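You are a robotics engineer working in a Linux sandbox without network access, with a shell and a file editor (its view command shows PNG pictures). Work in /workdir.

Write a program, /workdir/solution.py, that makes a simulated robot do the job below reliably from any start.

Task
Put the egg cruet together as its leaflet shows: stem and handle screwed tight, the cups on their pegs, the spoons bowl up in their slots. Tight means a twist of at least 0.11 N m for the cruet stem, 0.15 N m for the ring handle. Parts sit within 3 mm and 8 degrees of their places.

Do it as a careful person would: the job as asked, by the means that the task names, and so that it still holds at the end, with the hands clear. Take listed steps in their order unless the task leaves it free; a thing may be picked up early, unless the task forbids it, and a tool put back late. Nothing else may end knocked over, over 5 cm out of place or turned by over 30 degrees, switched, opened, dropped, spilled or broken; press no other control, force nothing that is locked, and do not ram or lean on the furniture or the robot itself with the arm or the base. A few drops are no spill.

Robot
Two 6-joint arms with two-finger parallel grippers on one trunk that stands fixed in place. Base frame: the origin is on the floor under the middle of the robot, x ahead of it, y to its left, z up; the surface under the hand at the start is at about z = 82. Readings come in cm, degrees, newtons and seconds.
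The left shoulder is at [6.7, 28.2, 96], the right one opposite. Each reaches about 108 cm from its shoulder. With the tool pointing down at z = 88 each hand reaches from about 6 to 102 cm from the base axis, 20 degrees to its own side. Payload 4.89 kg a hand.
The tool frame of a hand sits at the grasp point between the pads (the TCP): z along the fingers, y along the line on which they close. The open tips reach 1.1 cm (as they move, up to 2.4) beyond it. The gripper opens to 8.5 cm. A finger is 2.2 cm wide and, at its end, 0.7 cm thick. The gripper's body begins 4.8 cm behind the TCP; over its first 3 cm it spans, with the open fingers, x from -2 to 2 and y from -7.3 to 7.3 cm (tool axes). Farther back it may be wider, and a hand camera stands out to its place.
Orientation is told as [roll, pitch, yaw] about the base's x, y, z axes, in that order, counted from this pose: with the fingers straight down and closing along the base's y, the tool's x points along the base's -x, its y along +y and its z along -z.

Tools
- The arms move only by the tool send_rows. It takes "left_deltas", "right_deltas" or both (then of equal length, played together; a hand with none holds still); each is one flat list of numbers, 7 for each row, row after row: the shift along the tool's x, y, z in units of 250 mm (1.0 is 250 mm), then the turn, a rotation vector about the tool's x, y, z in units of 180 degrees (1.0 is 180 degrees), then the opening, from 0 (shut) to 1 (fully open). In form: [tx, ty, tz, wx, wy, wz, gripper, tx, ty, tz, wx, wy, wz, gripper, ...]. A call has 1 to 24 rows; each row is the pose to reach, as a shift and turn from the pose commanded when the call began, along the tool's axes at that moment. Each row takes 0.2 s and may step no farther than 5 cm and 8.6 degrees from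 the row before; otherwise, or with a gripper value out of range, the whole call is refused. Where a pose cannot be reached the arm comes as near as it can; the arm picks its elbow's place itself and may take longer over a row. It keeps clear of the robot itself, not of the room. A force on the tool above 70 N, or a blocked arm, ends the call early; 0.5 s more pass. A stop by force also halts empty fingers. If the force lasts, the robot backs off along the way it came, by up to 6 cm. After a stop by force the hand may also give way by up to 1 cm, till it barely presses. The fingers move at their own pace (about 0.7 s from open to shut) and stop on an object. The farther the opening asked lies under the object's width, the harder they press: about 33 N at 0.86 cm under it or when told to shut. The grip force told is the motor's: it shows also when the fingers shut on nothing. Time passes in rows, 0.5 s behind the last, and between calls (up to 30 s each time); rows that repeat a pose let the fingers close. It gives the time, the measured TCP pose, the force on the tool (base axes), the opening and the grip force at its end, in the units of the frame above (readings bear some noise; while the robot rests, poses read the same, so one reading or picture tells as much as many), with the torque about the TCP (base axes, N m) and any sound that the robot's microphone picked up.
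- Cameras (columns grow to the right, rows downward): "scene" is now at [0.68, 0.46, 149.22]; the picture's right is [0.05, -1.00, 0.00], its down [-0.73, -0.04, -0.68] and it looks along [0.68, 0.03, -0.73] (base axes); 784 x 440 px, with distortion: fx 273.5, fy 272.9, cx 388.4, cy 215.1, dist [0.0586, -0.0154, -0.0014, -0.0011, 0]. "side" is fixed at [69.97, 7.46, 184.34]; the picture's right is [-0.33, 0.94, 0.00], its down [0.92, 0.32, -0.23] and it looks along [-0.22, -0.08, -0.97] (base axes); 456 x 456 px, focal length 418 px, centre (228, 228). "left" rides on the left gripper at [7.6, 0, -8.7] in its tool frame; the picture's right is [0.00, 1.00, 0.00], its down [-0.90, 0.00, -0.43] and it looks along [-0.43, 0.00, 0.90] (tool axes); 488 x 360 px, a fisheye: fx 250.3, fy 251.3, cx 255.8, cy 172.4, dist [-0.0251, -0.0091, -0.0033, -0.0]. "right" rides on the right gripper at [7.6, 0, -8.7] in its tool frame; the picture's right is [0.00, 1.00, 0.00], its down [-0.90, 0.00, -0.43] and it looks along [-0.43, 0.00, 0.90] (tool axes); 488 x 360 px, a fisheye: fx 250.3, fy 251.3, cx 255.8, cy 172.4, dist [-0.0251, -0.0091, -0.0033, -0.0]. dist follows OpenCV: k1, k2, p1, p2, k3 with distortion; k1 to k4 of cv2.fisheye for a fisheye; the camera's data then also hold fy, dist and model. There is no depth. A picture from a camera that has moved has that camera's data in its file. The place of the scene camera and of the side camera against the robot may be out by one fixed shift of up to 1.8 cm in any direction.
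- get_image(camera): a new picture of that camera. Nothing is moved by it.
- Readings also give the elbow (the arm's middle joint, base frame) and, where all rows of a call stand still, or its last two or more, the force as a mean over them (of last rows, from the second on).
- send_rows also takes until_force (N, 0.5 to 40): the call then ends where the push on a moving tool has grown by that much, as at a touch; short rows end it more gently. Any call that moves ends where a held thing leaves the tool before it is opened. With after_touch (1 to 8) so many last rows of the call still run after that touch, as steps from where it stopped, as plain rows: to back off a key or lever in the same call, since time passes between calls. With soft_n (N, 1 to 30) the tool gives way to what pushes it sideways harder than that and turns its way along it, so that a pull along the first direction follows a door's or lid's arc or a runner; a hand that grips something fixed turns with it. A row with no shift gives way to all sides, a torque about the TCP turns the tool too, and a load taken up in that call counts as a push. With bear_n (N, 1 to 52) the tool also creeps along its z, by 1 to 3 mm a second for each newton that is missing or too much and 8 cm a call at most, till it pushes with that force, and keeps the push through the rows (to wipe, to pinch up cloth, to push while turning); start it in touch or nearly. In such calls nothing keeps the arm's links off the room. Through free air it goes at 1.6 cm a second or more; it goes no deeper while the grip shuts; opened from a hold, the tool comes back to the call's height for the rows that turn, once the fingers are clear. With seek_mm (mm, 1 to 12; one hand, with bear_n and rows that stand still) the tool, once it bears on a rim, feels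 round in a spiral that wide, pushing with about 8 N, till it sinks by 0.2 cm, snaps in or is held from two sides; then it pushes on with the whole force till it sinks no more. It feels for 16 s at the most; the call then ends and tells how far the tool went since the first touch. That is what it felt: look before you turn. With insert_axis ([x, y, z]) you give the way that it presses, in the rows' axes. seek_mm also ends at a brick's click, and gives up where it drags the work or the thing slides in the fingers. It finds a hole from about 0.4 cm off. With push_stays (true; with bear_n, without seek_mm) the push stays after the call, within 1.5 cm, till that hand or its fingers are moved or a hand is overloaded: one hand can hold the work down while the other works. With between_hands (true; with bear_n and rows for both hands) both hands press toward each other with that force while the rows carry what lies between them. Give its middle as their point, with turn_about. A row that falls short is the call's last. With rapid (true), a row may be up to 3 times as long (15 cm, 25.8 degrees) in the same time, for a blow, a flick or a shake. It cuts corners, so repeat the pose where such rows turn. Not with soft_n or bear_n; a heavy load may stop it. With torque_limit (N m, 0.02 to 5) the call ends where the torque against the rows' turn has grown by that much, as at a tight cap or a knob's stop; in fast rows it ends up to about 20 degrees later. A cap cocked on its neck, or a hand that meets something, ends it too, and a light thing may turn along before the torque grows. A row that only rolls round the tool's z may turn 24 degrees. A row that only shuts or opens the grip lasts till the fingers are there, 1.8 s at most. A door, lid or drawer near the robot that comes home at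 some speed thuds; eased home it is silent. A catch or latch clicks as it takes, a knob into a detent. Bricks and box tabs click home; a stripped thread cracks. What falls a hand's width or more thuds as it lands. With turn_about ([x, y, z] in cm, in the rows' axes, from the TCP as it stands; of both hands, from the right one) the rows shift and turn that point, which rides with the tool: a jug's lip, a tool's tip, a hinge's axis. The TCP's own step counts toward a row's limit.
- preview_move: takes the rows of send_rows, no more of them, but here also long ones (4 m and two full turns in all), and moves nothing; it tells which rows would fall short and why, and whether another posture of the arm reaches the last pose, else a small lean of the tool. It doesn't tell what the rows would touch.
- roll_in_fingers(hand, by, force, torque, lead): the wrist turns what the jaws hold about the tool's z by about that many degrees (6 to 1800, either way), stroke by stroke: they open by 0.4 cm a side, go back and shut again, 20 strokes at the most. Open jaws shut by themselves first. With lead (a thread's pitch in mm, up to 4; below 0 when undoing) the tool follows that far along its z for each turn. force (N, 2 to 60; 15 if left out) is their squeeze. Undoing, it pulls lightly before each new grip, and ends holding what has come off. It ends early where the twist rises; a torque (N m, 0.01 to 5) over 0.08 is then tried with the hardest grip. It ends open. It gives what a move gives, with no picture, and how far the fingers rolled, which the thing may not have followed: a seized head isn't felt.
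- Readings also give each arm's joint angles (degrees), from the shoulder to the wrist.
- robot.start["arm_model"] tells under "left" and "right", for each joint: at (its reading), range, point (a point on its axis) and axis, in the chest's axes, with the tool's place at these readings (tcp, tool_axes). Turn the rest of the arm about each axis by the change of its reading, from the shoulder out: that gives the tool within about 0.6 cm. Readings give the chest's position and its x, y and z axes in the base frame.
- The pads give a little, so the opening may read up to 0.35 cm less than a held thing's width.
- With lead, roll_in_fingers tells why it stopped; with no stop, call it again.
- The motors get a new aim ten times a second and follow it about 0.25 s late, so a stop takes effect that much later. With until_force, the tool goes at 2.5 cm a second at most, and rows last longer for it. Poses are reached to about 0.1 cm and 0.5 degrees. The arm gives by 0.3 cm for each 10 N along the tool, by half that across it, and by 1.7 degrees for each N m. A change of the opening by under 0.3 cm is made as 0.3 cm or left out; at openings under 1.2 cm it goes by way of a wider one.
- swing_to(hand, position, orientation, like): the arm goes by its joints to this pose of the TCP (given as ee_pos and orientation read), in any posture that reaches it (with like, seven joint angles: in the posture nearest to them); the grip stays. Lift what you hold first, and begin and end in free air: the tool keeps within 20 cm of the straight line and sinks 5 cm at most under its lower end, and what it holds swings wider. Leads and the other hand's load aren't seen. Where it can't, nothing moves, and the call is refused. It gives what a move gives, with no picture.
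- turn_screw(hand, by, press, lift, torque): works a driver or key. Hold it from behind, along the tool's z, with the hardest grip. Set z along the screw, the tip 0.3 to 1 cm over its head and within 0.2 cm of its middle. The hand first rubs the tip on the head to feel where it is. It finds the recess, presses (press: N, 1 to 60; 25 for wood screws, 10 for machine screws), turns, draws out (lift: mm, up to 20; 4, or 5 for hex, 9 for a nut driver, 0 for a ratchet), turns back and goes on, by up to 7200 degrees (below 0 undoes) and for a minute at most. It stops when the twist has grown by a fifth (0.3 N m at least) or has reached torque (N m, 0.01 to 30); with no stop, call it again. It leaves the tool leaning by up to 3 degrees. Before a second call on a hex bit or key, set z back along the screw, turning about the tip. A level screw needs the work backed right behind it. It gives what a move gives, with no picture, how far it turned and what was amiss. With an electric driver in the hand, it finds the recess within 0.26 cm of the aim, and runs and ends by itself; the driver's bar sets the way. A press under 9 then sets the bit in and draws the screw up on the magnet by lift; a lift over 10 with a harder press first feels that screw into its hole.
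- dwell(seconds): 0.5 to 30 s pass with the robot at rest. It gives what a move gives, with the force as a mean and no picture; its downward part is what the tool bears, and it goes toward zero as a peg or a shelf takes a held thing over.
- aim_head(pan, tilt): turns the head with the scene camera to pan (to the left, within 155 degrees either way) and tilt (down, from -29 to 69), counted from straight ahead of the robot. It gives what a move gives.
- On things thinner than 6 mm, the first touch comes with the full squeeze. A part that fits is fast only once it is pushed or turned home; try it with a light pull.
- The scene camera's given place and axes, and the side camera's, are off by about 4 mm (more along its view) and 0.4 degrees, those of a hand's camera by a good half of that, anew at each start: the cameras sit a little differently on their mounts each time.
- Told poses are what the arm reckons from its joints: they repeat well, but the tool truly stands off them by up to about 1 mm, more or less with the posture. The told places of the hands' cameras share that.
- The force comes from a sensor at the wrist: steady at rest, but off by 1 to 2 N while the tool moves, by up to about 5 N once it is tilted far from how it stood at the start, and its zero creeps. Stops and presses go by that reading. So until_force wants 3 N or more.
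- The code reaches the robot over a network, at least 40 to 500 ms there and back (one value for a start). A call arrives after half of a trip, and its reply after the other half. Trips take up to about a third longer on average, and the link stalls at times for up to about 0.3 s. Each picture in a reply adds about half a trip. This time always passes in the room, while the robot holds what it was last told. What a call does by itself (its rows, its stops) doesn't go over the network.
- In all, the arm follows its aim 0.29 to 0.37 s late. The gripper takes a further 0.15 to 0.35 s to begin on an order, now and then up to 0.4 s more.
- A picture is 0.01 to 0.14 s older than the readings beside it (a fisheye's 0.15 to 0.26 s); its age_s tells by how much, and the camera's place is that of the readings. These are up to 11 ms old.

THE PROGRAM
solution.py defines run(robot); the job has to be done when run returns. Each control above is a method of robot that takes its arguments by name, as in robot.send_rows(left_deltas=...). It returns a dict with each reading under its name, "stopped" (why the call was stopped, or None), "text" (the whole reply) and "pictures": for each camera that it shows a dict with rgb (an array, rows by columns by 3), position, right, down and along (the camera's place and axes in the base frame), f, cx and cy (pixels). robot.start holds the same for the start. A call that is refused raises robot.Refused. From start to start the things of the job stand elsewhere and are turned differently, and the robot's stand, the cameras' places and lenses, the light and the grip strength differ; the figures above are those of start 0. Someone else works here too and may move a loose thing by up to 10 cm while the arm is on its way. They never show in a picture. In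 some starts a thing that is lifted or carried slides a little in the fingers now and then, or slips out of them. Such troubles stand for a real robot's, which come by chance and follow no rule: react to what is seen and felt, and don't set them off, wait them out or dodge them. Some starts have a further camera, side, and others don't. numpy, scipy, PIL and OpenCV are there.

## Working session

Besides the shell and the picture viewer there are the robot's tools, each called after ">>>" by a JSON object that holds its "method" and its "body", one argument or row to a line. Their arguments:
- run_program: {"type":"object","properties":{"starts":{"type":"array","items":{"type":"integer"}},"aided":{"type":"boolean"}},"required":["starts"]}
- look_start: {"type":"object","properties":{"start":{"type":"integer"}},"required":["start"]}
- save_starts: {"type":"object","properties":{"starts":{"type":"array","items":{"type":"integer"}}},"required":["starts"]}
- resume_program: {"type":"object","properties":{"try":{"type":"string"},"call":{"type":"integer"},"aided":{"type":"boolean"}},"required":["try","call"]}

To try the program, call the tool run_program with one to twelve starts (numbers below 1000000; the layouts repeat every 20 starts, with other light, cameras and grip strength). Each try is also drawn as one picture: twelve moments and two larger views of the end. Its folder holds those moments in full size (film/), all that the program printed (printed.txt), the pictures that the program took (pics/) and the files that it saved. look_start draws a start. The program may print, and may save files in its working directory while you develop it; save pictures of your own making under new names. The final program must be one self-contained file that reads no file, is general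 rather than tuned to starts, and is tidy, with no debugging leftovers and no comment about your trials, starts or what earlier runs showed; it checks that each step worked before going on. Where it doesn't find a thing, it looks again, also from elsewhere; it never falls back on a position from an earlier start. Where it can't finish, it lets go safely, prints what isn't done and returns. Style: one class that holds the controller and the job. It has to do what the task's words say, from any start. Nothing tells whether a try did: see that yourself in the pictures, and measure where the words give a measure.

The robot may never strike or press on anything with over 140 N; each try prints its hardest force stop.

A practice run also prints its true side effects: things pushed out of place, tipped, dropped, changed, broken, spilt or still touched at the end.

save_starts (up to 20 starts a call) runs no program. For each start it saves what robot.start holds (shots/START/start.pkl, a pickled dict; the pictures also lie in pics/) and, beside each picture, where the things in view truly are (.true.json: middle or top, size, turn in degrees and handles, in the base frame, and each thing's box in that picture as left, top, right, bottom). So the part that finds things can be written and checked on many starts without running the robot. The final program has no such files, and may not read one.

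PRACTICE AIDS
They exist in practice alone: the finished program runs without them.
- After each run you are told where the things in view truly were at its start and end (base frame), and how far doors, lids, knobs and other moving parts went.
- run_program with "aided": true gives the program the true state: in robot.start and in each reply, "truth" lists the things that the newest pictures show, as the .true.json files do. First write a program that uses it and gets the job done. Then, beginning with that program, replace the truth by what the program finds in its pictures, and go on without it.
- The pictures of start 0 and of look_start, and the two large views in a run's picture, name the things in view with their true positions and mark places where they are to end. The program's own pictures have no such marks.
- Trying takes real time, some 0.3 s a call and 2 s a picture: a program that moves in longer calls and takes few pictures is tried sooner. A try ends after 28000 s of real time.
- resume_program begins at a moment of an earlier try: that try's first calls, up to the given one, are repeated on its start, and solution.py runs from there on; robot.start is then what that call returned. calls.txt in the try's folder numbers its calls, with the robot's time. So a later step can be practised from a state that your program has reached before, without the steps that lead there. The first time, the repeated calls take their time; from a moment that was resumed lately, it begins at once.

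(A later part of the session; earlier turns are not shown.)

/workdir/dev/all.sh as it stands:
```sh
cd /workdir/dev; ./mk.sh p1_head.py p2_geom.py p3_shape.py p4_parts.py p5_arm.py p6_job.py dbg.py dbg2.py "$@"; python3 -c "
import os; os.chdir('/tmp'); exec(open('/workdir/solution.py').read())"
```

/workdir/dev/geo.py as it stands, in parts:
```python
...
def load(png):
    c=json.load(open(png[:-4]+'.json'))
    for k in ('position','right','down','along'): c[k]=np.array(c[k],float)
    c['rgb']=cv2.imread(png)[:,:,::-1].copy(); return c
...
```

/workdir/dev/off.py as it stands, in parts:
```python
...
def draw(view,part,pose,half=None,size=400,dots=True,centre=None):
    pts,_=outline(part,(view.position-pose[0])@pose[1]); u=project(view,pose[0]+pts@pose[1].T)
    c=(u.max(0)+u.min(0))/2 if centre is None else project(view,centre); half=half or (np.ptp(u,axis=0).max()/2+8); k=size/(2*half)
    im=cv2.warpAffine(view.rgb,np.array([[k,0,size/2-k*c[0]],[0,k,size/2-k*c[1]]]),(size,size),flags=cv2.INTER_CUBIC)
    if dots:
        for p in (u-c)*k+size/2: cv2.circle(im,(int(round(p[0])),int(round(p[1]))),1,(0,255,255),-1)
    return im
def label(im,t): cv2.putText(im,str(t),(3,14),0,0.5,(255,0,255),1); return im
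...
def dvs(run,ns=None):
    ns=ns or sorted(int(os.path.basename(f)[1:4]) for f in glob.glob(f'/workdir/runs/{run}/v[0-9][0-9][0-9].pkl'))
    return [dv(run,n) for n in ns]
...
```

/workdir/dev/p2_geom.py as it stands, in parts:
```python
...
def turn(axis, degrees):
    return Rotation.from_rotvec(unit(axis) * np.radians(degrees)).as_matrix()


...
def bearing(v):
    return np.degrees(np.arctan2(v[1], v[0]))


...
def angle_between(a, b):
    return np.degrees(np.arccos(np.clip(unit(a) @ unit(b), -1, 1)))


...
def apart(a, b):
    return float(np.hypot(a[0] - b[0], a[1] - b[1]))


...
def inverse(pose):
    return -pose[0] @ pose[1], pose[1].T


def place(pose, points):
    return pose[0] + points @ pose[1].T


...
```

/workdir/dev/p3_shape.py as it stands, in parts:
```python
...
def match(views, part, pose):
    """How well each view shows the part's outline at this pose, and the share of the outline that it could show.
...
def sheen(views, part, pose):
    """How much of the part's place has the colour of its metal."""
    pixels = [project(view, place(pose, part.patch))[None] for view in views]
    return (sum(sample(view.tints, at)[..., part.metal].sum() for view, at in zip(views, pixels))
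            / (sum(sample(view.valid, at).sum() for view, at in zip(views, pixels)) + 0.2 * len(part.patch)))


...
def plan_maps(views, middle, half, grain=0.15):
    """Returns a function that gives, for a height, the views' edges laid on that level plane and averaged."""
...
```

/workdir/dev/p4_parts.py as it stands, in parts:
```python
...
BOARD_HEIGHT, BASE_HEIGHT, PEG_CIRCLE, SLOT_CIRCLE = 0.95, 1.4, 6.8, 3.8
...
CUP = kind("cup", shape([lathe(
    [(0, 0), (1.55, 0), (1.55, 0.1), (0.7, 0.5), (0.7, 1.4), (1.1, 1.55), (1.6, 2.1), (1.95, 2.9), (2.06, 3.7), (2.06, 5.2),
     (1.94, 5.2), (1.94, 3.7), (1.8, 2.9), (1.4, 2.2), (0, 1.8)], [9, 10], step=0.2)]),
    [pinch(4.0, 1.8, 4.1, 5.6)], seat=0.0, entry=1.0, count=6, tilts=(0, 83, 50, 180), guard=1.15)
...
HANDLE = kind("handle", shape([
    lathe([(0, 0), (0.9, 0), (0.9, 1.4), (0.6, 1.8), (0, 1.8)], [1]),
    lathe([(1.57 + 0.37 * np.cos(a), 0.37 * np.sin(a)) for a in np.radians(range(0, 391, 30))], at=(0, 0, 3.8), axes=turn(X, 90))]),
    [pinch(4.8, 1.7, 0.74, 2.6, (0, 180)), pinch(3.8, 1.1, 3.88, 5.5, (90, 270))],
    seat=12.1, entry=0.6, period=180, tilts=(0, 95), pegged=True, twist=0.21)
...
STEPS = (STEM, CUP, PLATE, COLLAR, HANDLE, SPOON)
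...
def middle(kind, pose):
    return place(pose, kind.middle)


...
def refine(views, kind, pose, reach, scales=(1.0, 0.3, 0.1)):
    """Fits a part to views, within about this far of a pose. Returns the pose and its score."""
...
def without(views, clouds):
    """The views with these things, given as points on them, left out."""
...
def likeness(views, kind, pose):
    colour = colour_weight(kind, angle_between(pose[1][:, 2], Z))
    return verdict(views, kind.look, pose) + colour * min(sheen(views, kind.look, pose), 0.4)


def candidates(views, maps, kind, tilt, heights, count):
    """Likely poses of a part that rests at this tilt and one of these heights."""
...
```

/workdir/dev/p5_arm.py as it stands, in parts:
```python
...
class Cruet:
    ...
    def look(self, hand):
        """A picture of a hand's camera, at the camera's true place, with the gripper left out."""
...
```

>>> {"method": "run_program", "body": {
  "starts": [61,83,65,66,67,68,71,73,75,78],
  "aided": true
}}

```text
start 61: the program ran to its end; ended at 118 s after 61 calls; force stops 0; side effects: none; picture: runs/016_start61/film.png
truly, at the start (base frame, cm): plated egg cup middle [71.9, -38.7, 85.6], turned 90.0 degrees; plated egg cup middle [69.5, -45.7, 85.6], turned -91.0 degrees; plated egg cup middle [68.6, -59.6, 84.6], turned 158.0 degrees; plated egg cup middle [56.3, -42.3, 83.9], turned -96.0 degrees; plated egg cup middle [61.4, -59.7, 84.6], turned 118.0 degrees; plated egg cup middle [57.2, -49.3, 83.9], turned 93.0 degrees; slotted spoon plate middle [57.1, -2.6, 83.7], turned -81.0 degrees; gilt collar middle [63.0, 14.3, 83.6], turned 90.0 degrees; egg spoon middle [68.8, 15.4, 88.6], turned -94.0 degrees; egg spoon middle [68.5, 11.4, 88.6],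 turned -94.0 degrees; egg spoon middle [68.2, 7.4, 88.6], turned -94.0 degrees; egg spoon middle [67.9, 3.4, 88.6], turned -94.0 degrees; egg spoon middle [67.7, -0.6, 88.6], turned -94.0 degrees; egg spoon middle [67.4, -4.5, 88.6], turned -94.0 degrees; cruet stem middle [59.3, 17.1, 88.6], turned -94.0 degrees; ring handle middle [60.3, 10.2, 83.6], turned -17.0 degrees
truly, at the end (base frame, cm): plated egg cup middle [71.9, -38.7, 85.6], turned 90.0 degrees; plated egg cup middle [69.5, -45.7, 85.6], turned -91.0 degrees; plated egg cup middle [68.6, -59.6, 84.6], turned 158.0 degrees; plated egg cup middle [56.3, -42.3, 83.9], turned -96.0 degrees; plated egg cup middle [61.4, -59.7, 84.6], turned 118.0 degrees; plated egg cup middle [57.2, -49.3, 83.9], turned 93.0 degrees; slotted spoon plate middle [57.1, -2.6, 83.7], turned -81.0 degrees; gilt collar middle [63.0, 14.3, 83.6], turned 90.0 degrees; egg spoon middle [68.8, 15.4, 88.6], turned -94.0 degrees; egg spoon middle [68.5, 11.4, 88.6], turned -94.0 degrees; egg spoon middle [68.2, 7.4, 88.6], turned -94.0 degrees; egg spoon middle [67.9, 3.4, 88.6], turned -94.0 degrees; egg spoon middle [67.7, -0.6, 88.6], turned -94.0 degrees; egg spoon middle [67.4, -4.5, 88.6], turned -94.0 degrees; cruet stem middle [59.3, 17.1, 88.6], turned -94.0 degrees; ring handle middle [60.3, 10.2, 83.6], turned -17.0 degrees
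['cup']

start 83: the program ran to its end; ended at 126 s after 61 calls; force stops 0; side effects: none; picture: runs/016_start83/film.png
truly, at the start (base frame, cm): plated egg cup middle [70.0, -44.9, 83.9], turned -71.0 degrees; plated egg cup middle [64.2, -50.6, 85.6], turned -94.0 degrees; plated egg cup middle [58.0, -56.9, 85.6], turned -60.0 degrees; plated egg cup middle [53.2, -44.2, 83.9], turned -76.0 degrees; plated egg cup middle [58.3, -50.2, 85.6], turned -94.0 degrees; plated egg cup middle [56.0, -64.7, 84.6], turned 158.0 degrees; slotted spoon plate middle [57.0, -8.4, 83.7], turned -153.0 degrees; gilt collar middle [63.1, 1.1, 83.6], turned -121.0 degrees; egg spoon middle [69.9, 9.3, 88.6], turned -96.0 degrees; egg spoon middle [69.4, 5.3, 88.6], turned -96.0 degrees; egg spoon middle [69.0, 1.4, 88.6], turned -96.0 degrees; egg spoon middle [68.5, -2.6, 88.6], turned -96.0 degrees; egg spoon middle [68.1, -6.6, 88.6], turned -96.0 degrees; egg spoon middle [67.7, -10.6, 88.6], turned -96.0 degrees; cruet stem middle [60.5, 11.3, 88.6], turned -96.0 degrees; ring handle middle [61.0, 5.3, 83.6], turned 5.0 degrees
truly, at the end (base frame, cm): plated egg cup middle [70.0, -44.9, 83.9], turned -71.0 degrees; plated egg cup middle [64.2, -50.6, 85.6], turned -94.0 degrees; plated egg cup middle [58.0, -56.9, 85.6], turned -60.0 degrees; plated egg cup middle [53.2, -44.2, 83.9], turned -76.0 degrees; plated egg cup middle [58.3, -50.2, 85.6], turned -94.0 degrees; plated egg cup middle [56.0, -64.7, 84.6], turned 158.0 degrees; slotted spoon plate middle [57.0, -8.4, 83.7], turned -153.0 degrees; gilt collar middle [63.1, 1.1, 83.6], turned -121.0 degrees; egg spoon middle [69.9, 9.3, 88.6], turned -96.0 degrees; egg spoon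 middle [69.4, 5.3, 88.6], turned -96.0 degrees; egg spoon middle [69.0, 1.4, 88.6], turned -96.0 degrees; egg spoon middle [68.5, -2.6, 88.6], turned -96.0 degrees; egg spoon middle [68.1, -6.6, 88.6], turned -96.0 degrees; egg spoon middle [67.7, -10.6, 88.6], turned -96.0 degrees; cruet stem middle [60.5, 11.3, 88.6], turned -96.0 degrees; ring handle middle [61.0, 5.3, 83.6], turned 5.0 degrees
['cup']

start 65: the program ran to its end; ended at 99 s after 51 calls; force stops 0; side effects: none; picture: runs/016_start65/film.png
truly, at the start (base frame, cm): plated egg cup middle [65.0, -24.5, 85.6], turned -83.0 degrees; plated egg cup middle [65.9, -32.1, 85.6], turned -83.0 degrees; plated egg cup middle [66.9, -39.6, 85.6], turned -83.0 degrees; plated egg cup middle [59.0, -25.3, 85.6], turned -83.0 degrees; plated egg cup middle [60.0, -32.8, 85.6], turned -83.0 degrees; plated egg cup middle [60.9, -40.4, 85.6], turned -83.0 degrees; slotted spoon plate middle [54.0, 11.4, 83.7], turned -87.0 degrees; gilt collar middle [58.8, 23.9, 83.6], turned -113.0 degrees; egg spoon middle [61.9, 30.0, 88.6], turned -87.0 degrees; egg spoon middle [62.1, 26.1, 88.6], turned -87.0 degrees; egg spoon middle [62.3, 22.1, 88.6], turned -87.0 degrees; egg spoon middle [62.5, 18.1, 88.6], turned -87.0 degrees; egg spoon middle [62.7, 14.1, 88.6], turned -87.0 degrees; egg spoon middle [62.9, 10.1, 88.6], turned -87.0 degrees; cruet stem middle [52.3, 30.6, 88.6], turned -87.0 degrees; ring handle middle [50.9, 22.0, 83.8], turned 60.0 degrees
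truly, at the end (base frame, cm): plated egg cup middle [65.0, -24.5, 85.6], turned -83.0 degrees; plated egg cup middle [65.9, -32.1, 85.6], turned -83.0 degrees; plated egg cup middle [66.9, -39.6, 85.6], turned -83.0 degrees; plated egg cup middle [59.0, -25.3, 85.6], turned -83.0 degrees; plated egg cup middle [60.0, -32.8, 85.6], turned -83.0 degrees; plated egg cup middle [60.9, -40.4, 85.6], turned -83.0 degrees; slotted spoon plate middle [54.0, 11.4, 83.7], turned -87.0 degrees; gilt collar middle [58.8, 23.9, 83.6], turned -113.0 degrees; egg spoon middle [61.9, 30.0, 88.6], turned -87.0 degrees; egg spoon middle [62.1, 26.1, 88.6], turned -87.0 degrees; egg spoon middle [62.3, 22.1, 88.6], turned -87.0 degrees; egg spoon middle [62.5, 18.1, 88.6], turned -87.0 degrees; egg spoon middle [62.7, 14.1, 88.6], turned -87.0 degrees; egg spoon middle [62.9, 10.1, 88.6], turned -87.0 degrees; cruet stem middle [52.3, 30.6, 88.6], turned -87.0 degrees; ring handle middle [50.9, 22.0, 83.8], turned 60.0 degrees
[]

start 66: the program ran to its end; ended at 108 s after 57 calls; force stops 0; side effects: none; picture: runs/016_start66/film.png
truly, at the start (base frame, cm): plated egg cup middle [69.3, -24.0, 85.6], turned -89.0 degrees; plated egg cup middle [64.6, -46.0, 84.6], turned -171.0 degrees; plated egg cup middle [69.4, -39.2, 85.6], turned -89.0 degrees; plated egg cup middle [63.3, -24.1, 85.6], turned -89.0 degrees; plated egg cup middle [61.5, -29.9, 85.6], turned -178.0 degrees; plated egg cup middle [57.0, -43.2, 83.9], turned 105.0 degrees; slotted spoon plate middle [55.3, 12.1, 83.7], turned 30.0 degrees; gilt collar middle [56.5, 25.6, 83.6], turned -89.0 degrees; egg spoon middle [67.0, 29.9, 88.6], turned -89.0 degrees; egg spoon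 middle [67.0, 25.9, 88.6], turned -89.0 degrees; egg spoon middle [67.0, 21.9, 88.6], turned -89.0 degrees; egg spoon middle [67.1, 17.9, 88.6], turned -89.0 degrees; egg spoon middle [67.1, 13.9, 88.6], turned -89.0 degrees; egg spoon middle [67.1, 9.9, 88.6], turned -89.0 degrees; cruet stem middle [57.4, 30.8, 88.6], turned -89.0 degrees; ring handle middle [62.7, 24.3, 83.6], turned -55.0 degrees
truly, at the end (base frame, cm): plated egg cup middle [69.3, -24.0, 85.6], turned -89.0 degrees; plated egg cup middle [64.6, -46.0, 84.6], turned -171.0 degrees; plated egg cup middle [69.4, -39.2, 85.6], turned -89.0 degrees; plated egg cup middle [63.3, -24.1, 85.6], turned -89.0 degrees; plated egg cup middle [61.5, -29.9, 85.6], turned -178.0 degrees; plated egg cup middle [57.0, -43.2, 83.9], turned 105.0 degrees; slotted spoon plate middle [55.3, 12.1, 83.7], turned 30.0 degrees; gilt collar middle [56.5, 25.6, 83.6], turned -89.0 degrees; egg spoon middle [67.0, 29.9, 88.6], turned -89.0 degrees; egg spoon middle [67.0, 25.9, 88.6], turned -89.0 degrees; egg spoon middle [67.0, 21.9, 88.6], turned -89.0 degrees; egg spoon middle [67.1, 17.9, 88.6], turned -89.0 degrees; egg spoon middle [67.1, 13.9, 88.6], turned -89.0 degrees; egg spoon middle [67.1, 9.9, 88.6], turned -89.0 degrees; cruet stem middle [57.4, 30.8, 88.6], turned -89.0 degrees; ring handle middle [62.7, 24.3, 83.6], turned -55.0 degrees
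[]

start 67: the program ran to its end; ended at 112 s after 55 calls; force stops 0; side effects: none; picture: runs/016_start67/film.png
truly, at the start (base frame, cm): plated egg cup middle [82.5, -25.0, 85.6], turned -89.0 degrees; plated egg cup middle [81.8, -46.6, 84.6], turned 10.0 degrees; plated egg cup middle [82.8, -40.2, 85.6], turned -89.0 degrees; plated egg cup middle [75.1, -26.9, 85.6], turned 175.0 degrees; plated egg cup middle [80.6, -34.0, 85.6], turned -3.0 degrees; plated egg cup middle [69.3, -41.2, 83.9], turned 120.0 degrees; slotted spoon plate middle [70.4, 9.1, 83.7], turned -85.0 degrees; gilt collar middle [72.7, 19.9, 83.6], turned -60.0 degrees; egg spoon middle [77.7, 28.0, 88.6], turned -85.0 degrees; egg spoon middle [78.0, 24.0, 88.6], turned -85.0 degrees; egg spoon middle [78.4, 20.0, 88.6], turned -85.0 degrees; egg spoon middle [78.7, 16.0, 88.6], turned -85.0 degrees; egg spoon middle [79.0, 12.0, 88.6], turned -85.0 degrees; egg spoon middle [79.4, 8.0, 88.6], turned -85.0 degrees; cruet stem middle [68.2, 28.2, 88.6], turned -85.0 degrees; ring handle middle [72.2, 23.9, 83.6], turned -4.0 degrees
truly, at the end (base frame, cm): plated egg cup middle [82.5, -25.0, 85.6], turned -89.0 degrees; plated egg cup middle [81.8, -46.6, 84.6], turned 10.0 degrees; plated egg cup middle [82.8, -40.2, 85.6], turned -89.0 degrees; plated egg cup middle [75.1, -26.9, 85.6], turned 175.0 degrees; plated egg cup middle [80.6, -34.0, 85.6], turned -3.0 degrees; plated egg cup middle [69.3, -41.2, 83.9], turned 120.0 degrees; slotted spoon plate middle [70.4, 9.1, 83.7], turned -85.0 degrees; gilt collar middle [72.7, 19.9, 83.6], turned -60.0 degrees; egg spoon middle [77.7, 28.0, 88.6], turned -85.0 degrees; egg spoon middle [78.0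, 24.0, 88.6], turned -85.0 degrees; egg spoon middle [78.4, 20.0, 88.6], turned -85.0 degrees; egg spoon middle [78.7, 16.0, 88.6], turned -85.0 degrees; egg spoon middle [79.0, 12.0, 88.6], turned -85.0 degrees; egg spoon middle [79.4, 8.0, 88.6], turned -85.0 degrees; cruet stem middle [68.2, 28.2, 88.6], turned -85.0 degrees; ring handle middle [72.2, 23.9, 83.6], turned -4.0 degrees
['cup']

start 68: the program ran to its end; ended at 120 s after 57 calls; force stops 0; side effects: none; picture: runs/016_start68/film.png
truly, at the start (base frame, cm): plated egg cup middle [65.9, -26.2, 85.6], turned -88.0 degrees; plated egg cup middle [66.2, -33.8, 85.6], turned -88.0 degrees; plated egg cup middle [63.7, -47.6, 83.9], turned -178.0 degrees; plated egg cup middle [59.9, -26.4, 85.6], turned -88.0 degrees; plated egg cup middle [60.1, -47.4, 84.6], turned -164.0 degrees; plated egg cup middle [60.5, -41.6, 85.6], turned -88.0 degrees; slotted spoon plate middle [53.3, 9.4, 83.7], turned -88.0 degrees; gilt collar middle [53.3, 24.4, 83.6], turned 77.0 degrees; egg spoon middle [61.4, 27.9, 88.6], turned -88.0 degrees; egg spoon middle [61.5, 23.9, 88.6], turned -88.0 degrees; egg spoon middle [61.7, 20.0, 88.6], turned -88.0 degrees; egg spoon middle [61.9, 16.0, 88.6], turned -88.0 degrees; egg spoon middle [62.0, 12.0, 88.6], turned -88.0 degrees; egg spoon middle [62.2, 8.0, 88.6], turned -88.0 degrees; cruet stem middle [51.8, 28.5, 88.6], turned -88.0 degrees; ring handle middle [52.0, 19.8, 83.8], turned -1.0 degrees
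truly, at the end (base frame, cm): plated egg cup middle [65.9, -26.2, 85.6], turned -88.0 degrees; plated egg cup middle [66.2, -33.8, 85.6], turned -88.0 degrees; plated egg cup middle [63.7, -47.6, 83.9], turned -178.0 degrees; plated egg cup middle [59.9, -26.4, 85.6], turned -88.0 degrees; plated egg cup middle [60.1, -47.4, 84.6], turned -164.0 degrees; plated egg cup middle [60.5, -41.6, 85.6], turned -88.0 degrees; slotted spoon plate middle [53.3, 9.4, 83.7], turned -88.0 degrees; gilt collar middle [53.3, 24.4, 83.6], turned 77.0 degrees; egg spoon middle [61.4, 27.9, 88.6], turned -88.0 degrees; egg spoon middle [61.5, 23.9, 88.6], turned -88.0 degrees; egg spoon middle [61.7, 20.0, 88.6], turned -88.0 degrees; egg spoon middle [61.9, 16.0, 88.6], turned -88.0 degrees; egg spoon middle [62.0, 12.0, 88.6], turned -88.0 degrees; egg spoon middle [62.2, 8.0, 88.6], turned -88.0 degrees; cruet stem middle [51.8, 28.5, 88.6], turned -88.0 degrees; ring handle middle [52.0, 19.8, 83.8], turned -1.0 degrees
['cup']

start 71: the program ran to its end; ended at 118 s after 56 calls; force stops 0; side effects: none; picture: runs/016_start71/film.png
truly, at the start (base frame, cm): plated egg cup middle [72.6, -24.3, 84.8], turned -31.0 degrees; plated egg cup middle [67.3, -31.5, 85.6], turned -87.0 degrees; plated egg cup middle [68.2, -37.5, 85.6], turned -174.0 degrees; plated egg cup middle [55.6, -24.6, 83.9], turned -89.0 degrees; plated egg cup middle [60.7, -45.8, 84.6], turned -2.0 degrees; plated egg cup middle [68.3, -45.4, 84.6], turned -159.0 degrees; slotted spoon plate middle [52.3, 11.0, 83.7], turned -87.0 degrees; gilt collar middle [57.3, 26.7, 83.6], turned 47.0 degrees; egg spoon middle [60.2, 29.6, 88.6], turned -87.0 degrees; egg spoon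 middle [60.4, 25.7, 88.6], turned -87.0 degrees; egg spoon middle [60.6, 21.7, 88.6], turned -87.0 degrees; egg spoon middle [60.8, 17.7, 88.6], turned -87.0 degrees; egg spoon middle [61.0, 13.7, 88.6], turned -87.0 degrees; egg spoon middle [61.2, 9.7, 88.6], turned -87.0 degrees; cruet stem middle [50.6, 30.2, 88.6], turned -87.0 degrees; ring handle middle [51.2, 19.7, 85.8], turned -87.0 degrees
truly, at the end (base frame, cm): plated egg cup middle [72.6, -24.3, 84.8], turned -31.0 degrees; plated egg cup middle [67.3, -31.5, 85.6], turned -87.0 degrees; plated egg cup middle [68.2, -37.5, 85.6], turned -174.0 degrees; plated egg cup middle [55.6, -24.6, 83.9], turned -89.0 degrees; plated egg cup middle [60.7, -45.8, 84.6], turned -2.0 degrees; plated egg cup middle [68.3, -45.4, 84.6], turned -159.0 degrees; slotted spoon plate middle [52.3, 11.0, 83.7], turned -87.0 degrees; gilt collar middle [57.3, 26.7, 83.6], turned 47.0 degrees; egg spoon middle [60.2, 29.6, 88.6], turned -87.0 degrees; egg spoon middle [60.4, 25.7, 88.6], turned -87.0 degrees; egg spoon middle [60.6, 21.7, 88.6], turned -87.0 degrees; egg spoon middle [60.8, 17.7, 88.6], turned -87.0 degrees; egg spoon middle [61.0, 13.7, 88.6], turned -87.0 degrees; egg spoon middle [61.2, 9.7, 88.6], turned -87.0 degrees; cruet stem middle [50.6, 30.2, 88.6], turned -87.0 degrees; ring handle middle [51.2, 19.7, 85.8], turned -87.0 degrees
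['cup']

start 73: the program ran to its end; ended at 107 s after 57 calls; force stops 0; side effects: none; picture: runs/016_start73/film.png
truly, at the start (base frame, cm): plated egg cup middle [72.8, -26.3, 85.6], turned -91.0 degrees; plated egg cup middle [72.6, -33.9, 85.6], turned -91.0 degrees; plated egg cup middle [72.4, -41.5, 85.6], turned -91.0 degrees; plated egg cup middle [58.9, -26.9, 83.9], turned 57.0 degrees; plated egg cup middle [66.6, -33.7, 85.6], turned -91.0 degrees; plated egg cup middle [65.6, -48.2, 84.6], turned 174.0 degrees; slotted spoon plate middle [62.1, 9.6, 83.7], turned -89.0 degrees; gilt collar middle [62.2, 20.2, 83.6], turned -149.0 degrees; egg spoon middle [70.8, 27.9, 88.6], turned -89.0 degrees; egg spoon middle [70.8, 23.9, 88.6], turned -89.0 degrees; egg spoon middle [70.8, 19.9, 88.6], turned -89.0 degrees; egg spoon middle [70.9, 15.9, 88.6], turned -89.0 degrees; egg spoon middle [70.9, 11.9, 88.6], turned -89.0 degrees; egg spoon middle [70.9, 7.9, 88.6], turned -89.0 degrees; cruet stem middle [61.3, 28.8, 88.6], turned -89.0 degrees; ring handle middle [66.2, 25.4, 83.6], turned -17.0 degrees
truly, at the end (base frame, cm): plated egg cup middle [72.8, -26.3, 85.6], turned -91.0 degrees; plated egg cup middle [72.6, -33.9, 85.6], turned -91.0 degrees; plated egg cup middle [72.4, -41.5, 85.6], turned -91.0 degrees; plated egg cup middle [58.9, -26.9, 83.9], turned 57.0 degrees; plated egg cup middle [66.6, -33.7, 85.6], turned -91.0 degrees; plated egg cup middle [65.6, -48.2, 84.6], turned 174.0 degrees; slotted spoon plate middle [62.1, 9.6, 83.7], turned -89.0 degrees; gilt collar middle [62.2, 20.2, 83.6], turned -149.0 degrees; egg spoon middle [70.8, 27.9, 88.6], turned -89.0 degrees; egg spoon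 middle [70.8, 23.9, 88.6], turned -89.0 degrees; egg spoon middle [70.8, 19.9, 88.6], turned -89.0 degrees; egg spoon middle [70.9, 15.9, 88.6], turned -89.0 degrees; egg spoon middle [70.9, 11.9, 88.6], turned -89.0 degrees; egg spoon middle [70.9, 7.9, 88.6], turned -89.0 degrees; cruet stem middle [61.3, 28.8, 88.6], turned -89.0 degrees; ring handle middle [66.2, 25.4, 83.6], turned -17.0 degrees
['handle']

start 75: the program ran to its end; ended at 95 s after 48 calls; force stops 0; side effects: none; picture: runs/016_start75/film.png
truly, at the start (base frame, cm): plated egg cup middle [85.8, -23.8, 85.6], turned -88.0 degrees; plated egg cup middle [86.1, -31.4, 85.6], turned -88.0 degrees; plated egg cup middle [86.4, -39.0, 85.6], turned -88.0 degrees; plated egg cup middle [73.2, -25.5, 83.9], turned 75.0 degrees; plated egg cup middle [79.4, -45.6, 84.6], turned -1.0 degrees; plated egg cup middle [80.6, -37.8, 85.6], turned -82.0 degrees; slotted spoon plate middle [73.7, 11.5, 83.7], turned -88.0 degrees; gilt collar middle [76.7, 25.8, 83.6], turned -160.0 degrees; egg spoon middle [81.8, 30.0, 88.6], turned -88.0 degrees; egg spoon middle [81.9, 26.0, 88.6], turned -88.0 degrees; egg spoon middle [82.1, 22.0, 88.6], turned -88.0 degrees; egg spoon middle [82.3, 18.0, 88.6], turned -88.0 degrees; egg spoon middle [82.4, 14.0, 88.6], turned -88.0 degrees; egg spoon middle [82.6, 10.0, 88.6], turned -88.0 degrees; cruet stem middle [72.2, 30.6, 88.6], turned -88.0 degrees; ring handle middle [72.7, 20.1, 85.8], turned -88.0 degrees
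truly, at the end (base frame, cm): plated egg cup middle [85.8, -23.8, 85.6], turned -88.0 degrees; plated egg cup middle [86.1, -31.4, 85.6], turned -88.0 degrees; plated egg cup middle [86.4, -39.0, 85.6], turned -88.0 degrees; plated egg cup middle [73.2, -25.5, 83.9], turned 75.0 degrees; plated egg cup middle [79.4, -45.6, 84.6], turned -1.0 degrees; plated egg cup middle [80.6, -37.8, 85.6], turned -82.0 degrees; slotted spoon plate middle [73.7, 11.5, 83.7], turned -88.0 degrees; gilt collar middle [76.7, 25.8, 83.6], turned -160.0 degrees; egg spoon middle [81.8, 30.0, 88.6], turned -88.0 degrees; egg spoon middle [81.9, 26.0, 88.6], turned -88.0 degrees; egg spoon middle [82.1, 22.0, 88.6], turned -88.0 degrees; egg spoon middle [82.3, 18.0, 88.6], turned -88.0 degrees; egg spoon middle [82.4, 14.0, 88.6], turned -88.0 degrees; egg spoon middle [82.6, 10.0, 88.6], turned -88.0 degrees; cruet stem middle [72.2, 30.6, 88.6], turned -88.0 degrees; ring handle middle [72.7, 20.1, 85.8], turned -88.0 degrees
[]

start 78: the program ran to its end; ended at 115 s after 57 calls; force stops 0; side effects: none; picture: runs/016_start78/film.png
truly, at the start (base frame, cm): plated egg cup middle [61.6, -34.2, 85.6], turned -94.0 degrees; plated egg cup middle [61.2, -41.7, 85.6], turned -94.0 degrees; plated egg cup middle [60.7, -49.3, 85.6], turned -94.0 degrees; plated egg cup middle [55.7, -33.8, 85.6], turned -94.0 degrees; plated egg cup middle [55.2, -41.4, 85.6], turned -94.0 degrees; plated egg cup middle [50.8, -55.1, 83.9], turned -34.0 degrees; slotted spoon plate middle [54.5, 4.4, 83.7], turned -175.0 degrees; gilt collar middle [58.2, 13.3, 83.6], turned 130.0 degrees; egg spoon middle [62.6, 20.2, 88.6], turned -92.0 degrees; egg spoon middle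 [62.4, 16.2, 88.6], turned -92.0 degrees; egg spoon middle [62.3, 12.2, 88.6], turned -92.0 degrees; egg spoon middle [62.1, 8.2, 88.6], turned -92.0 degrees; egg spoon middle [61.9, 4.2, 88.6], turned -92.0 degrees; egg spoon middle [61.8, 0.2, 88.6], turned -92.0 degrees; cruet stem middle [53.1, 21.6, 88.6], turned -92.0 degrees; ring handle middle [58.2, 21.1, 83.6], turned -41.0 degrees
truly, at the end (base frame, cm): plated egg cup middle [61.6, -34.2, 85.6], turned -94.0 degrees; plated egg cup middle [61.2, -41.7, 85.6], turned -94.0 degrees; plated egg cup middle [60.7, -49.3, 85.6], turned -94.0 degrees; plated egg cup middle [55.7, -33.8, 85.6], turned -94.0 degrees; plated egg cup middle [55.2, -41.4, 85.6], turned -94.0 degrees; plated egg cup middle [50.8, -55.1, 83.9], turned -34.0 degrees; slotted spoon plate middle [54.5, 4.4, 83.7], turned -175.0 degrees; gilt collar middle [58.2, 13.3, 83.6], turned 130.0 degrees; egg spoon middle [62.6, 20.2, 88.6], turned -92.0 degrees; egg spoon middle [62.4, 16.2, 88.6], turned -92.0 degrees; egg spoon middle [62.3, 12.2, 88.6], turned -92.0 degrees; egg spoon middle [62.1, 8.2, 88.6], turned -92.0 degrees; egg spoon middle [61.9, 4.2, 88.6], turned -92.0 degrees; egg spoon middle [61.8, 0.2, 88.6], turned -92.0 degrees; cruet stem middle [53.1, 21.6, 88.6], turned -92.0 degrees; ring handle middle [58.2, 21.1, 83.6], turned -41.0 degrees
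['cup']
```

```bash
cd /workdir/dev
cat > t20.py <<'E'
from t14 import *
out=[];ims=[]
for run in sorted(glob.glob('/workdir/runs/016_*')):
    run=os.path.basename(run)
    for t,ns in pickle.load(open(f'/workdir/runs/{run}/close.pkl','rb')):
        k=CUP if 'cup' in t['name'] else HANDLE; V=dvs(run,ns); best=[]
        for yaw in range(0,360,15):
            ax=turn(Z,yaw)@turn(X,t['tilt']); p=(np.array(t['centre'])-ax@k.middle,ax)
            best.append(refine(V,k,p,0.25,(1,.3)))
        pose,sc=max(best,key=lambda b:b[1]-.3*np.linalg.norm(middle(k,b[0])-t['centre'])); pose,sc=refine(V,k,pose,0.3)
        print(run,k.name,len(V),'%.2f %.2f'%(sc,sheen(V,k.look,pose)),middle(k,pose)-t['centre'],'tilt %.0f/%d'%(angle_between(pose[1][:,2],Z),t['tilt']),'roll %.0f'%np.degrees(np.arcsin(pose[1][2,0])),'head %.0f'%bearing(pose[1][:,2]),match(V,k.look,pose)[0])
        out.append((run,k.name,ns,t,pose)); ims+=[label(draw(v,k.look,pose,half=55,size=200),run[-2:]) for v in (V+V)[:3]]
pickle.dump(out,open('close_true.pkl','wb'))
ims+=[0*ims[0]]*(-len(ims)%9)
cv2.imwrite('/workdir/v/a.png',cv2.cvtColor(np.vstack([np.hstack(ims[i:i+9]) for i in range(0,len(ims),9)]),cv2.COLOR_RGB2BGR))
E
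time python3 t20.py
```

```text
016_start61 cup 3 0.50 0.23 [ 0.05 -0.   -0.11] tilt 82/83 roll 0 head -172 [0.22 0.81 0.47]
016_start61 cup 3 0.53 0.28 [-0.01  0.03 -0.08] tilt 82/83 roll 0 head 179 [0.32 0.8  0.46]
016_start61 handle 3 0.55 0.30 [-0.04  0.06  0.15] tilt 97/98 roll 1 head -109 [0.45 0.62 0.58]
016_start65 handle 3 0.39 0.33 [-0.03  0.09  0.07] tilt 88/90 roll 10 head -30 [0.41 0.38 0.38]
016_start66 cup 3 0.52 0.24 [-0.04 -0.01 -0.06] tilt 83/83 roll 0 head -165 [0.23 0.76 0.58]
016_start66 handle 3 0.57 0.12 [ 0.1   0.11 -0.02] tilt 96/98 roll 0 head -145 [0.48 0.58 0.64]
016_start67 cup 3 0.50 0.21 [ 0.02 -0.06 -0.17] tilt 83/82 roll -0 head -173 [0.14 0.84 0.52]
016_start67 handle 3 0.53 0.20 [0.01 0.08 0.1 ] tilt 96/98 roll 2 head -95 [0.41 0.6  0.58]
016_start68 cup 3 0.35 0.25 [-0.06  0.09  0.11] tilt 84/83 roll 0 head -88 [0.33 0.18 0.55]
016_start68 handle 3 0.49 0.29 [-0.03  0.07  0.07] tilt 90/89 roll 17 head -93 [0.5  0.46 0.52]
016_start71 cup 3 0.45 0.30 [-0.08  0.04 -0.09] tilt 83/83 roll -0 head 176 [0.32 0.73 0.31]
016_start71 cup 3 0.74 0.16 [ 0.01  0.01 -0.03] tilt 49/48 roll 0 head 1 [0.71 0.63 0.88]
016_start73 cup 3 0.55 0.27 [-0.    0.08 -0.06] tilt 82/82 roll 0 head 170 [0.35 0.86 0.45]
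016_start73 handle 3 0.57 0.11 [-0.02  0.15  0.13] tilt 98/98 roll 2 head -107 [0.56 0.56 0.59]
016_start75 cup 3 0.54 0.24 [ 0.02 -0.09 -0.14] tilt 81/82 roll 0 head -173 [0.3  0.72 0.59]
016_start78 cup 3 0.55 0.21 [-0.03 -0.02  0.03] tilt 82/82 roll 0 head -101 [0.43 0.55 0.67]
016_start78 handle 3 0.50 0.16 [-0.03  0.12  0.14] tilt 96/98 roll 1 head -132 [0.41 0.58 0.52]
016_start83 cup 3 0.37 0.31 [ 0.16  0.08 -0.14] tilt 78/82 roll 0 head -5 [0.26 0.35 0.52]
016_start83 cup 3 0.52 0.26 [-0.    0.09 -0.13] tilt 81/82 roll -0 head 171 [0.44 0.7  0.42]
016_start83 handle 3 0.50 0.40 [-0.04  0.07  0.19] tilt 97/98 roll 0 head -87 [0.46 0.48 0.54]
real	0m13.352s
user	0m25.950s
sys	0m0.236s
```

View /workdir/v/a.png

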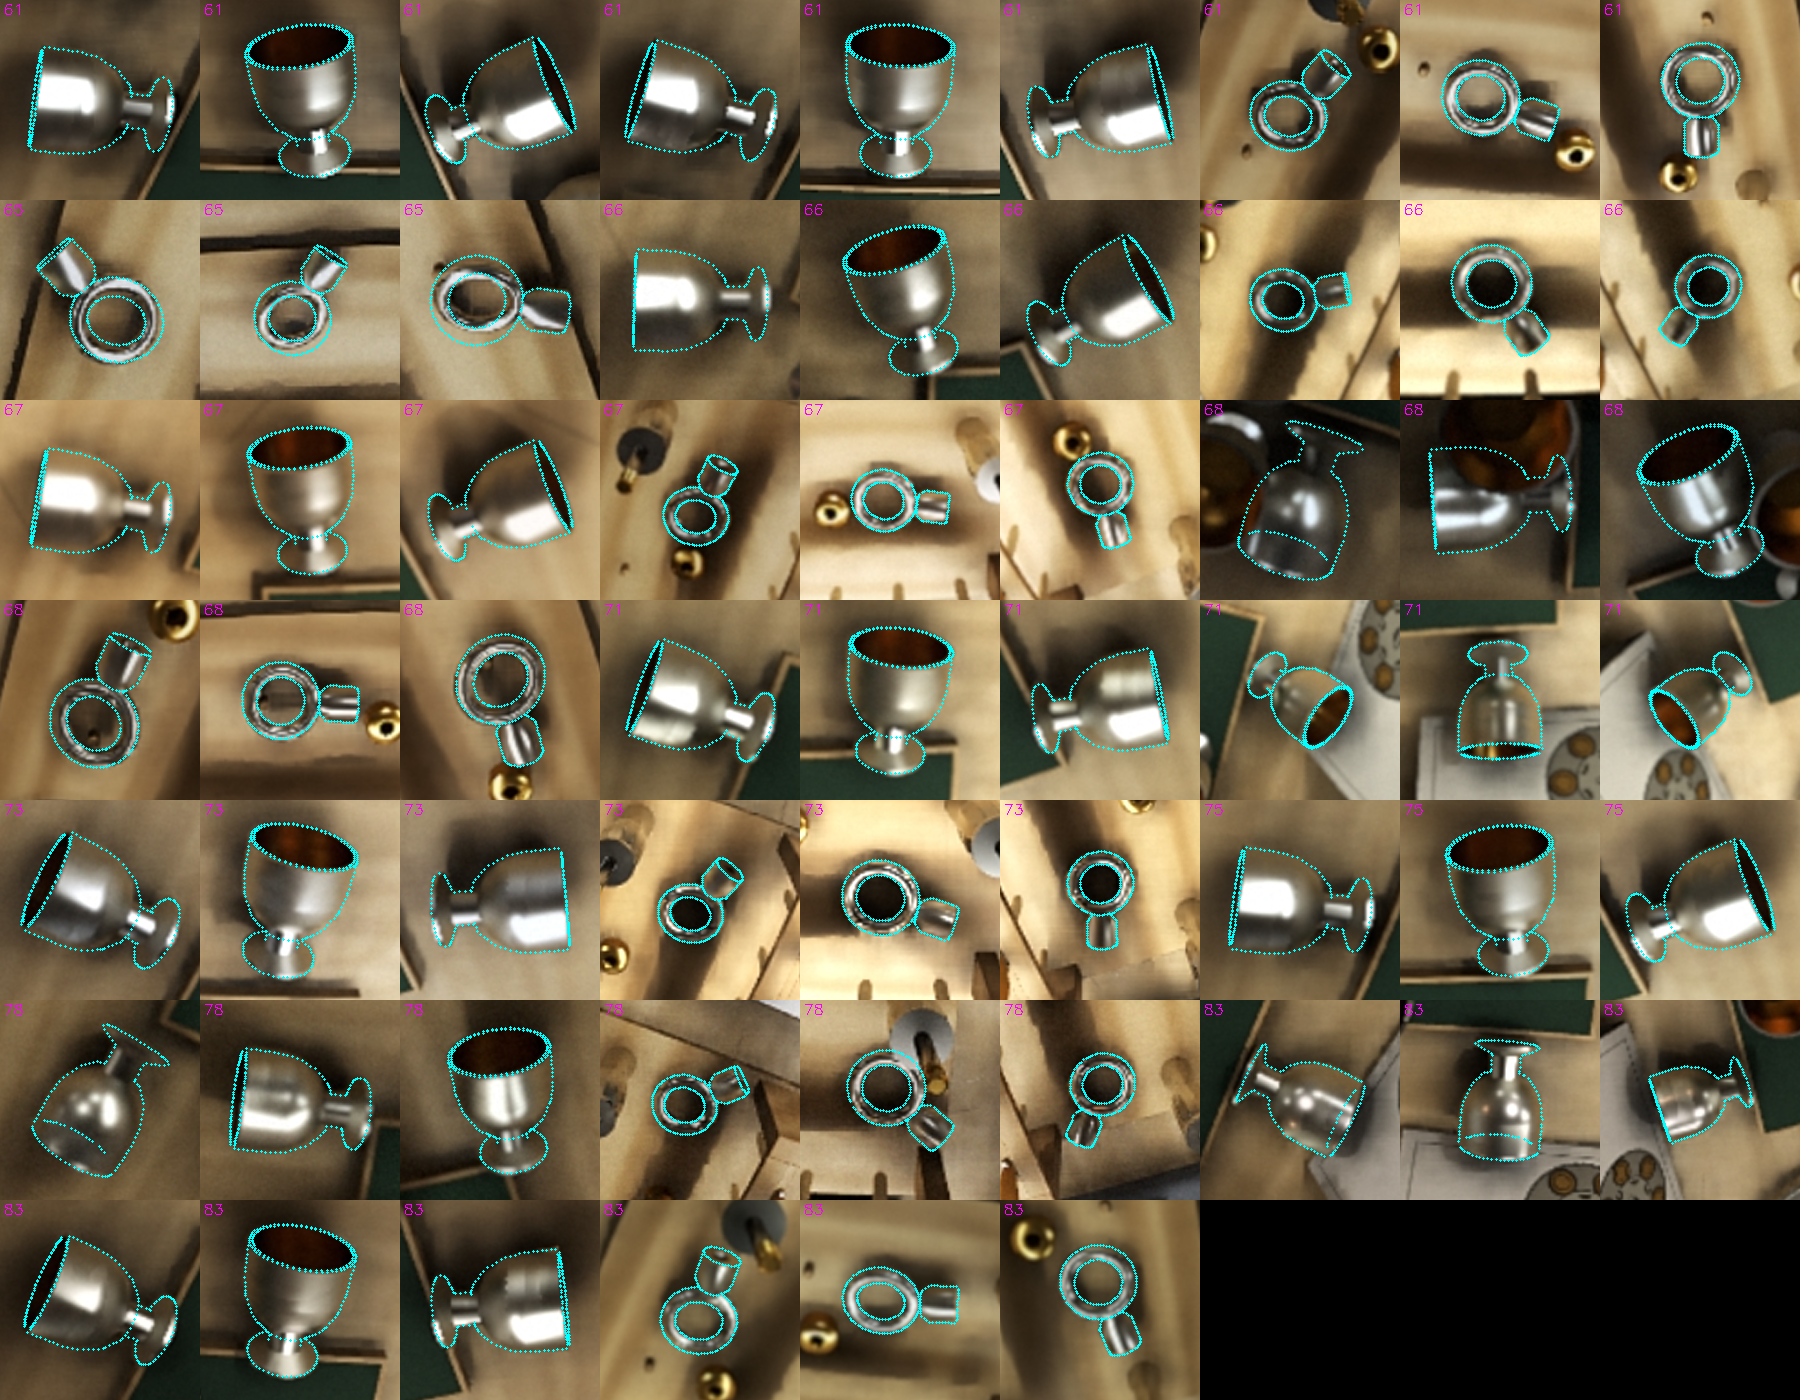

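```bash
cd /workdir/dev; cat > t21.py <<'E'
from t14 import *
KK={'cup':CUP,'handle':HANDLE}
D=pickle.load(open('close_true.pkl','rb')); part=int(sys.argv[1])
for i,(run,name,ns,t,true) in enumerate(D):
    if i%2!=part: continue
    k=KK[name]; S=pickle.load(open(f'/workdir/runs/{run}/stock.pkl','rb')); B=S['bench']
    known=[place(p,{kk.name:kk for kk in STEPS}[n].look.skin) for n,p in S['parts'] if p[1][2,2]>.99 and n!='collar']
    first=min(c[0] for _,c in pickle.load(open(f'/workdir/runs/{run}/close.pkl','rb')))
    for far in (0,1):
        V=dvs(run,ns if not far else list(range(first-6,first)) if k is CUP else list(range(first-12,first-6)))
        V=without(V,known+[S['fixtures']['base']]); t0=time.time()
        if far: maps=plan_maps(V,place(B,np.array([-1.,-27 if k is CUP else 27,0])),(15,21))
        else: maps=plan_maps(V,np.array(t['centre'])+[1,-1,0],(9.5,9.5))
        x, y, _ = place(inverse(B), np.dstack(np.broadcast_arrays(maps.xs[None], maps.ys[:, None], 0))).T
        maps.barred = ((x > 12.5) | (np.abs(y) > 48) | (np.hypot(x, y) < 9)).T
        tilt=50 if t['tilt']<60 else k.tilts[1]
        C=candidates(V,maps,k,tilt,(0,BOARD_HEIGHT),9)
        others=[d[4] for d in D if d[0]==run and d[1]==name]
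        ok=lambda p,q: np.linalg.norm(middle(k,p)-middle(k,q))<.35 and angle_between(p[1][:,2],q[1][:,2])<8
        L=[(likeness(V,k,p),p) for p in C]
        good=max([l for l,p in L if ok(p,true)],default=0); bad=max([(l,apart(middle(k,p),t['centre'])) for l,p in L if not any(ok(p,q) for q in others)],default=(0,0))
        print(name+('F' if far else 'C'),run[-2:],'true %.2f found %.2f false %.2f (%.1f away) %.0fs'%(likeness(V,k,refine(V,k,true,.2)[0]),good,*bad,time.time()-t0),'' if good>bad[0] else '<<<')
E
cat > go2.sh <<'E'
export OMP_NUM_THREADS=1 OPENBLAS_NUM_THREADS=1
(python3 $1 0 > /tmp/a.txt & python3 $1 1 > /tmp/b.txt; wait); cat /tmp/a.txt /tmp/b.txt | sort | grep -E "$2"
E
time bash go2.sh t21.py .
```

```text
cupC 61 true 0.62 found 0.62 false 0.34 (0.9 away) 2s 
cupC 61 true 0.66 found 0.67 false 0.39 (7.4 away) 2s 
cupC 66 true 0.64 found 0.64 false 0.35 (0.6 away) 2s 
cupC 67 true 0.61 found 0.60 false 0.42 (0.4 away) 2s 
cupC 68 true 0.48 found 0.48 false 0.34 (0.4 away) 2s 
cupC 71 true 0.60 found 0.60 false 0.42 (0.8 away) 2s 
cupC 71 true 0.82 found 0.81 false 0.42 (4.9 away) 2s 
cupC 73 true 0.69 found 0.69 false 0.43 (0.5 away) 3s 
cupC 75 true 0.65 found 0.65 false 0.38 (1.2 away) 2s 
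cupC 78 true 0.65 found 0.65 false 0.35 (0.7 away) 3s 
cupC 83 true 0.53 found 0.00 false 0.45 (6.1 away) 3s <<<
cupC 83 true 0.65 found 0.65 false 0.39 (0.7 away) 2s 
cupF 61 true 0.49 found 0.49 false 0.43 (0.8 away) 5s 
cupF 61 true 0.54 found 0.55 false 0.43 (7.8 away) 5s 
cupF 66 true 0.37 found 0.38 false 0.51 (31.2 away) 5s <<<
cupF 67 true 0.41 found 0.42 false 0.42 (29.8 away) 5s <<<
cupF 68 true 0.31 found 0.00 false 0.47 (29.1 away) 5s <<<
cupF 71 true 0.45 found 0.46 false 0.46 (1.0 away) 5s <<<
cupF 71 true 0.57 found 0.00 false 0.44 (6.9 away) 6s <<<
cupF 73 true 0.54 found 0.54 false 0.42 (0.5 away) 5s 
cupF 75 true 0.57 found 0.56 false 0.45 (22.0 away) 6s 
cupF 78 true 0.48 found 0.47 false 0.42 (1.5 away) 6s 
cupF 83 true 0.53 found 0.00 false 0.45 (1.6 away) 5s <<<
cupF 83 true 0.57 found 0.57 false 0.45 (16.2 away) 5s 
handleC 61 true 0.70 found 0.70 false 0.59 (0.4 away) 1s 
handleC 65 true 0.55 found 0.00 false 0.59 (0.4 away) 1s <<<
handleC 66 true 0.62 found 0.63 false 0.54 (0.5 away) 1s 
handleC 67 true 0.63 found 0.00 false 0.58 (0.3 away) 2s <<<
handleC 68 true 0.64 found 0.00 false 0.58 (0.3 away) 2s <<<
handleC 73 true 0.62 found 0.62 false 0.53 (0.7 away) 2s 
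handleC 78 true 0.58 found 0.00 false 0.54 (0.3 away) 1s <<<
handleC 83 true 0.69 found 0.00 false 0.65 (0.3 away) 1s <<<
handleF 61 true 0.65 found 0.00 false 0.64 (0.3 away) 3s <<<
handleF 65 true 0.54 found 0.00 false 0.60 (0.3 away) 3s <<<
handleF 66 true 0.62 found 0.62 false 0.53 (0.6 away) 3s 
handleF 67 true 0.64 found 0.00 false 0.59 (0.2 away) 4s <<<
handleF 68 true 0.60 found 0.00 false 0.57 (0.3 away) 4s <<<
handleF 73 true 0.56 found 0.00 false 0.44 (18.4 away) 4s <<<
handleF 78 true 0.61 found 0.00 false 0.60 (1.4 away) 4s <<<
handleF 83 true 0.72 found 0.00 false 0.73 (0.4 away) 4s <<<
real	1m11.873s
user	2m16.232s
sys	0m0.730s
```

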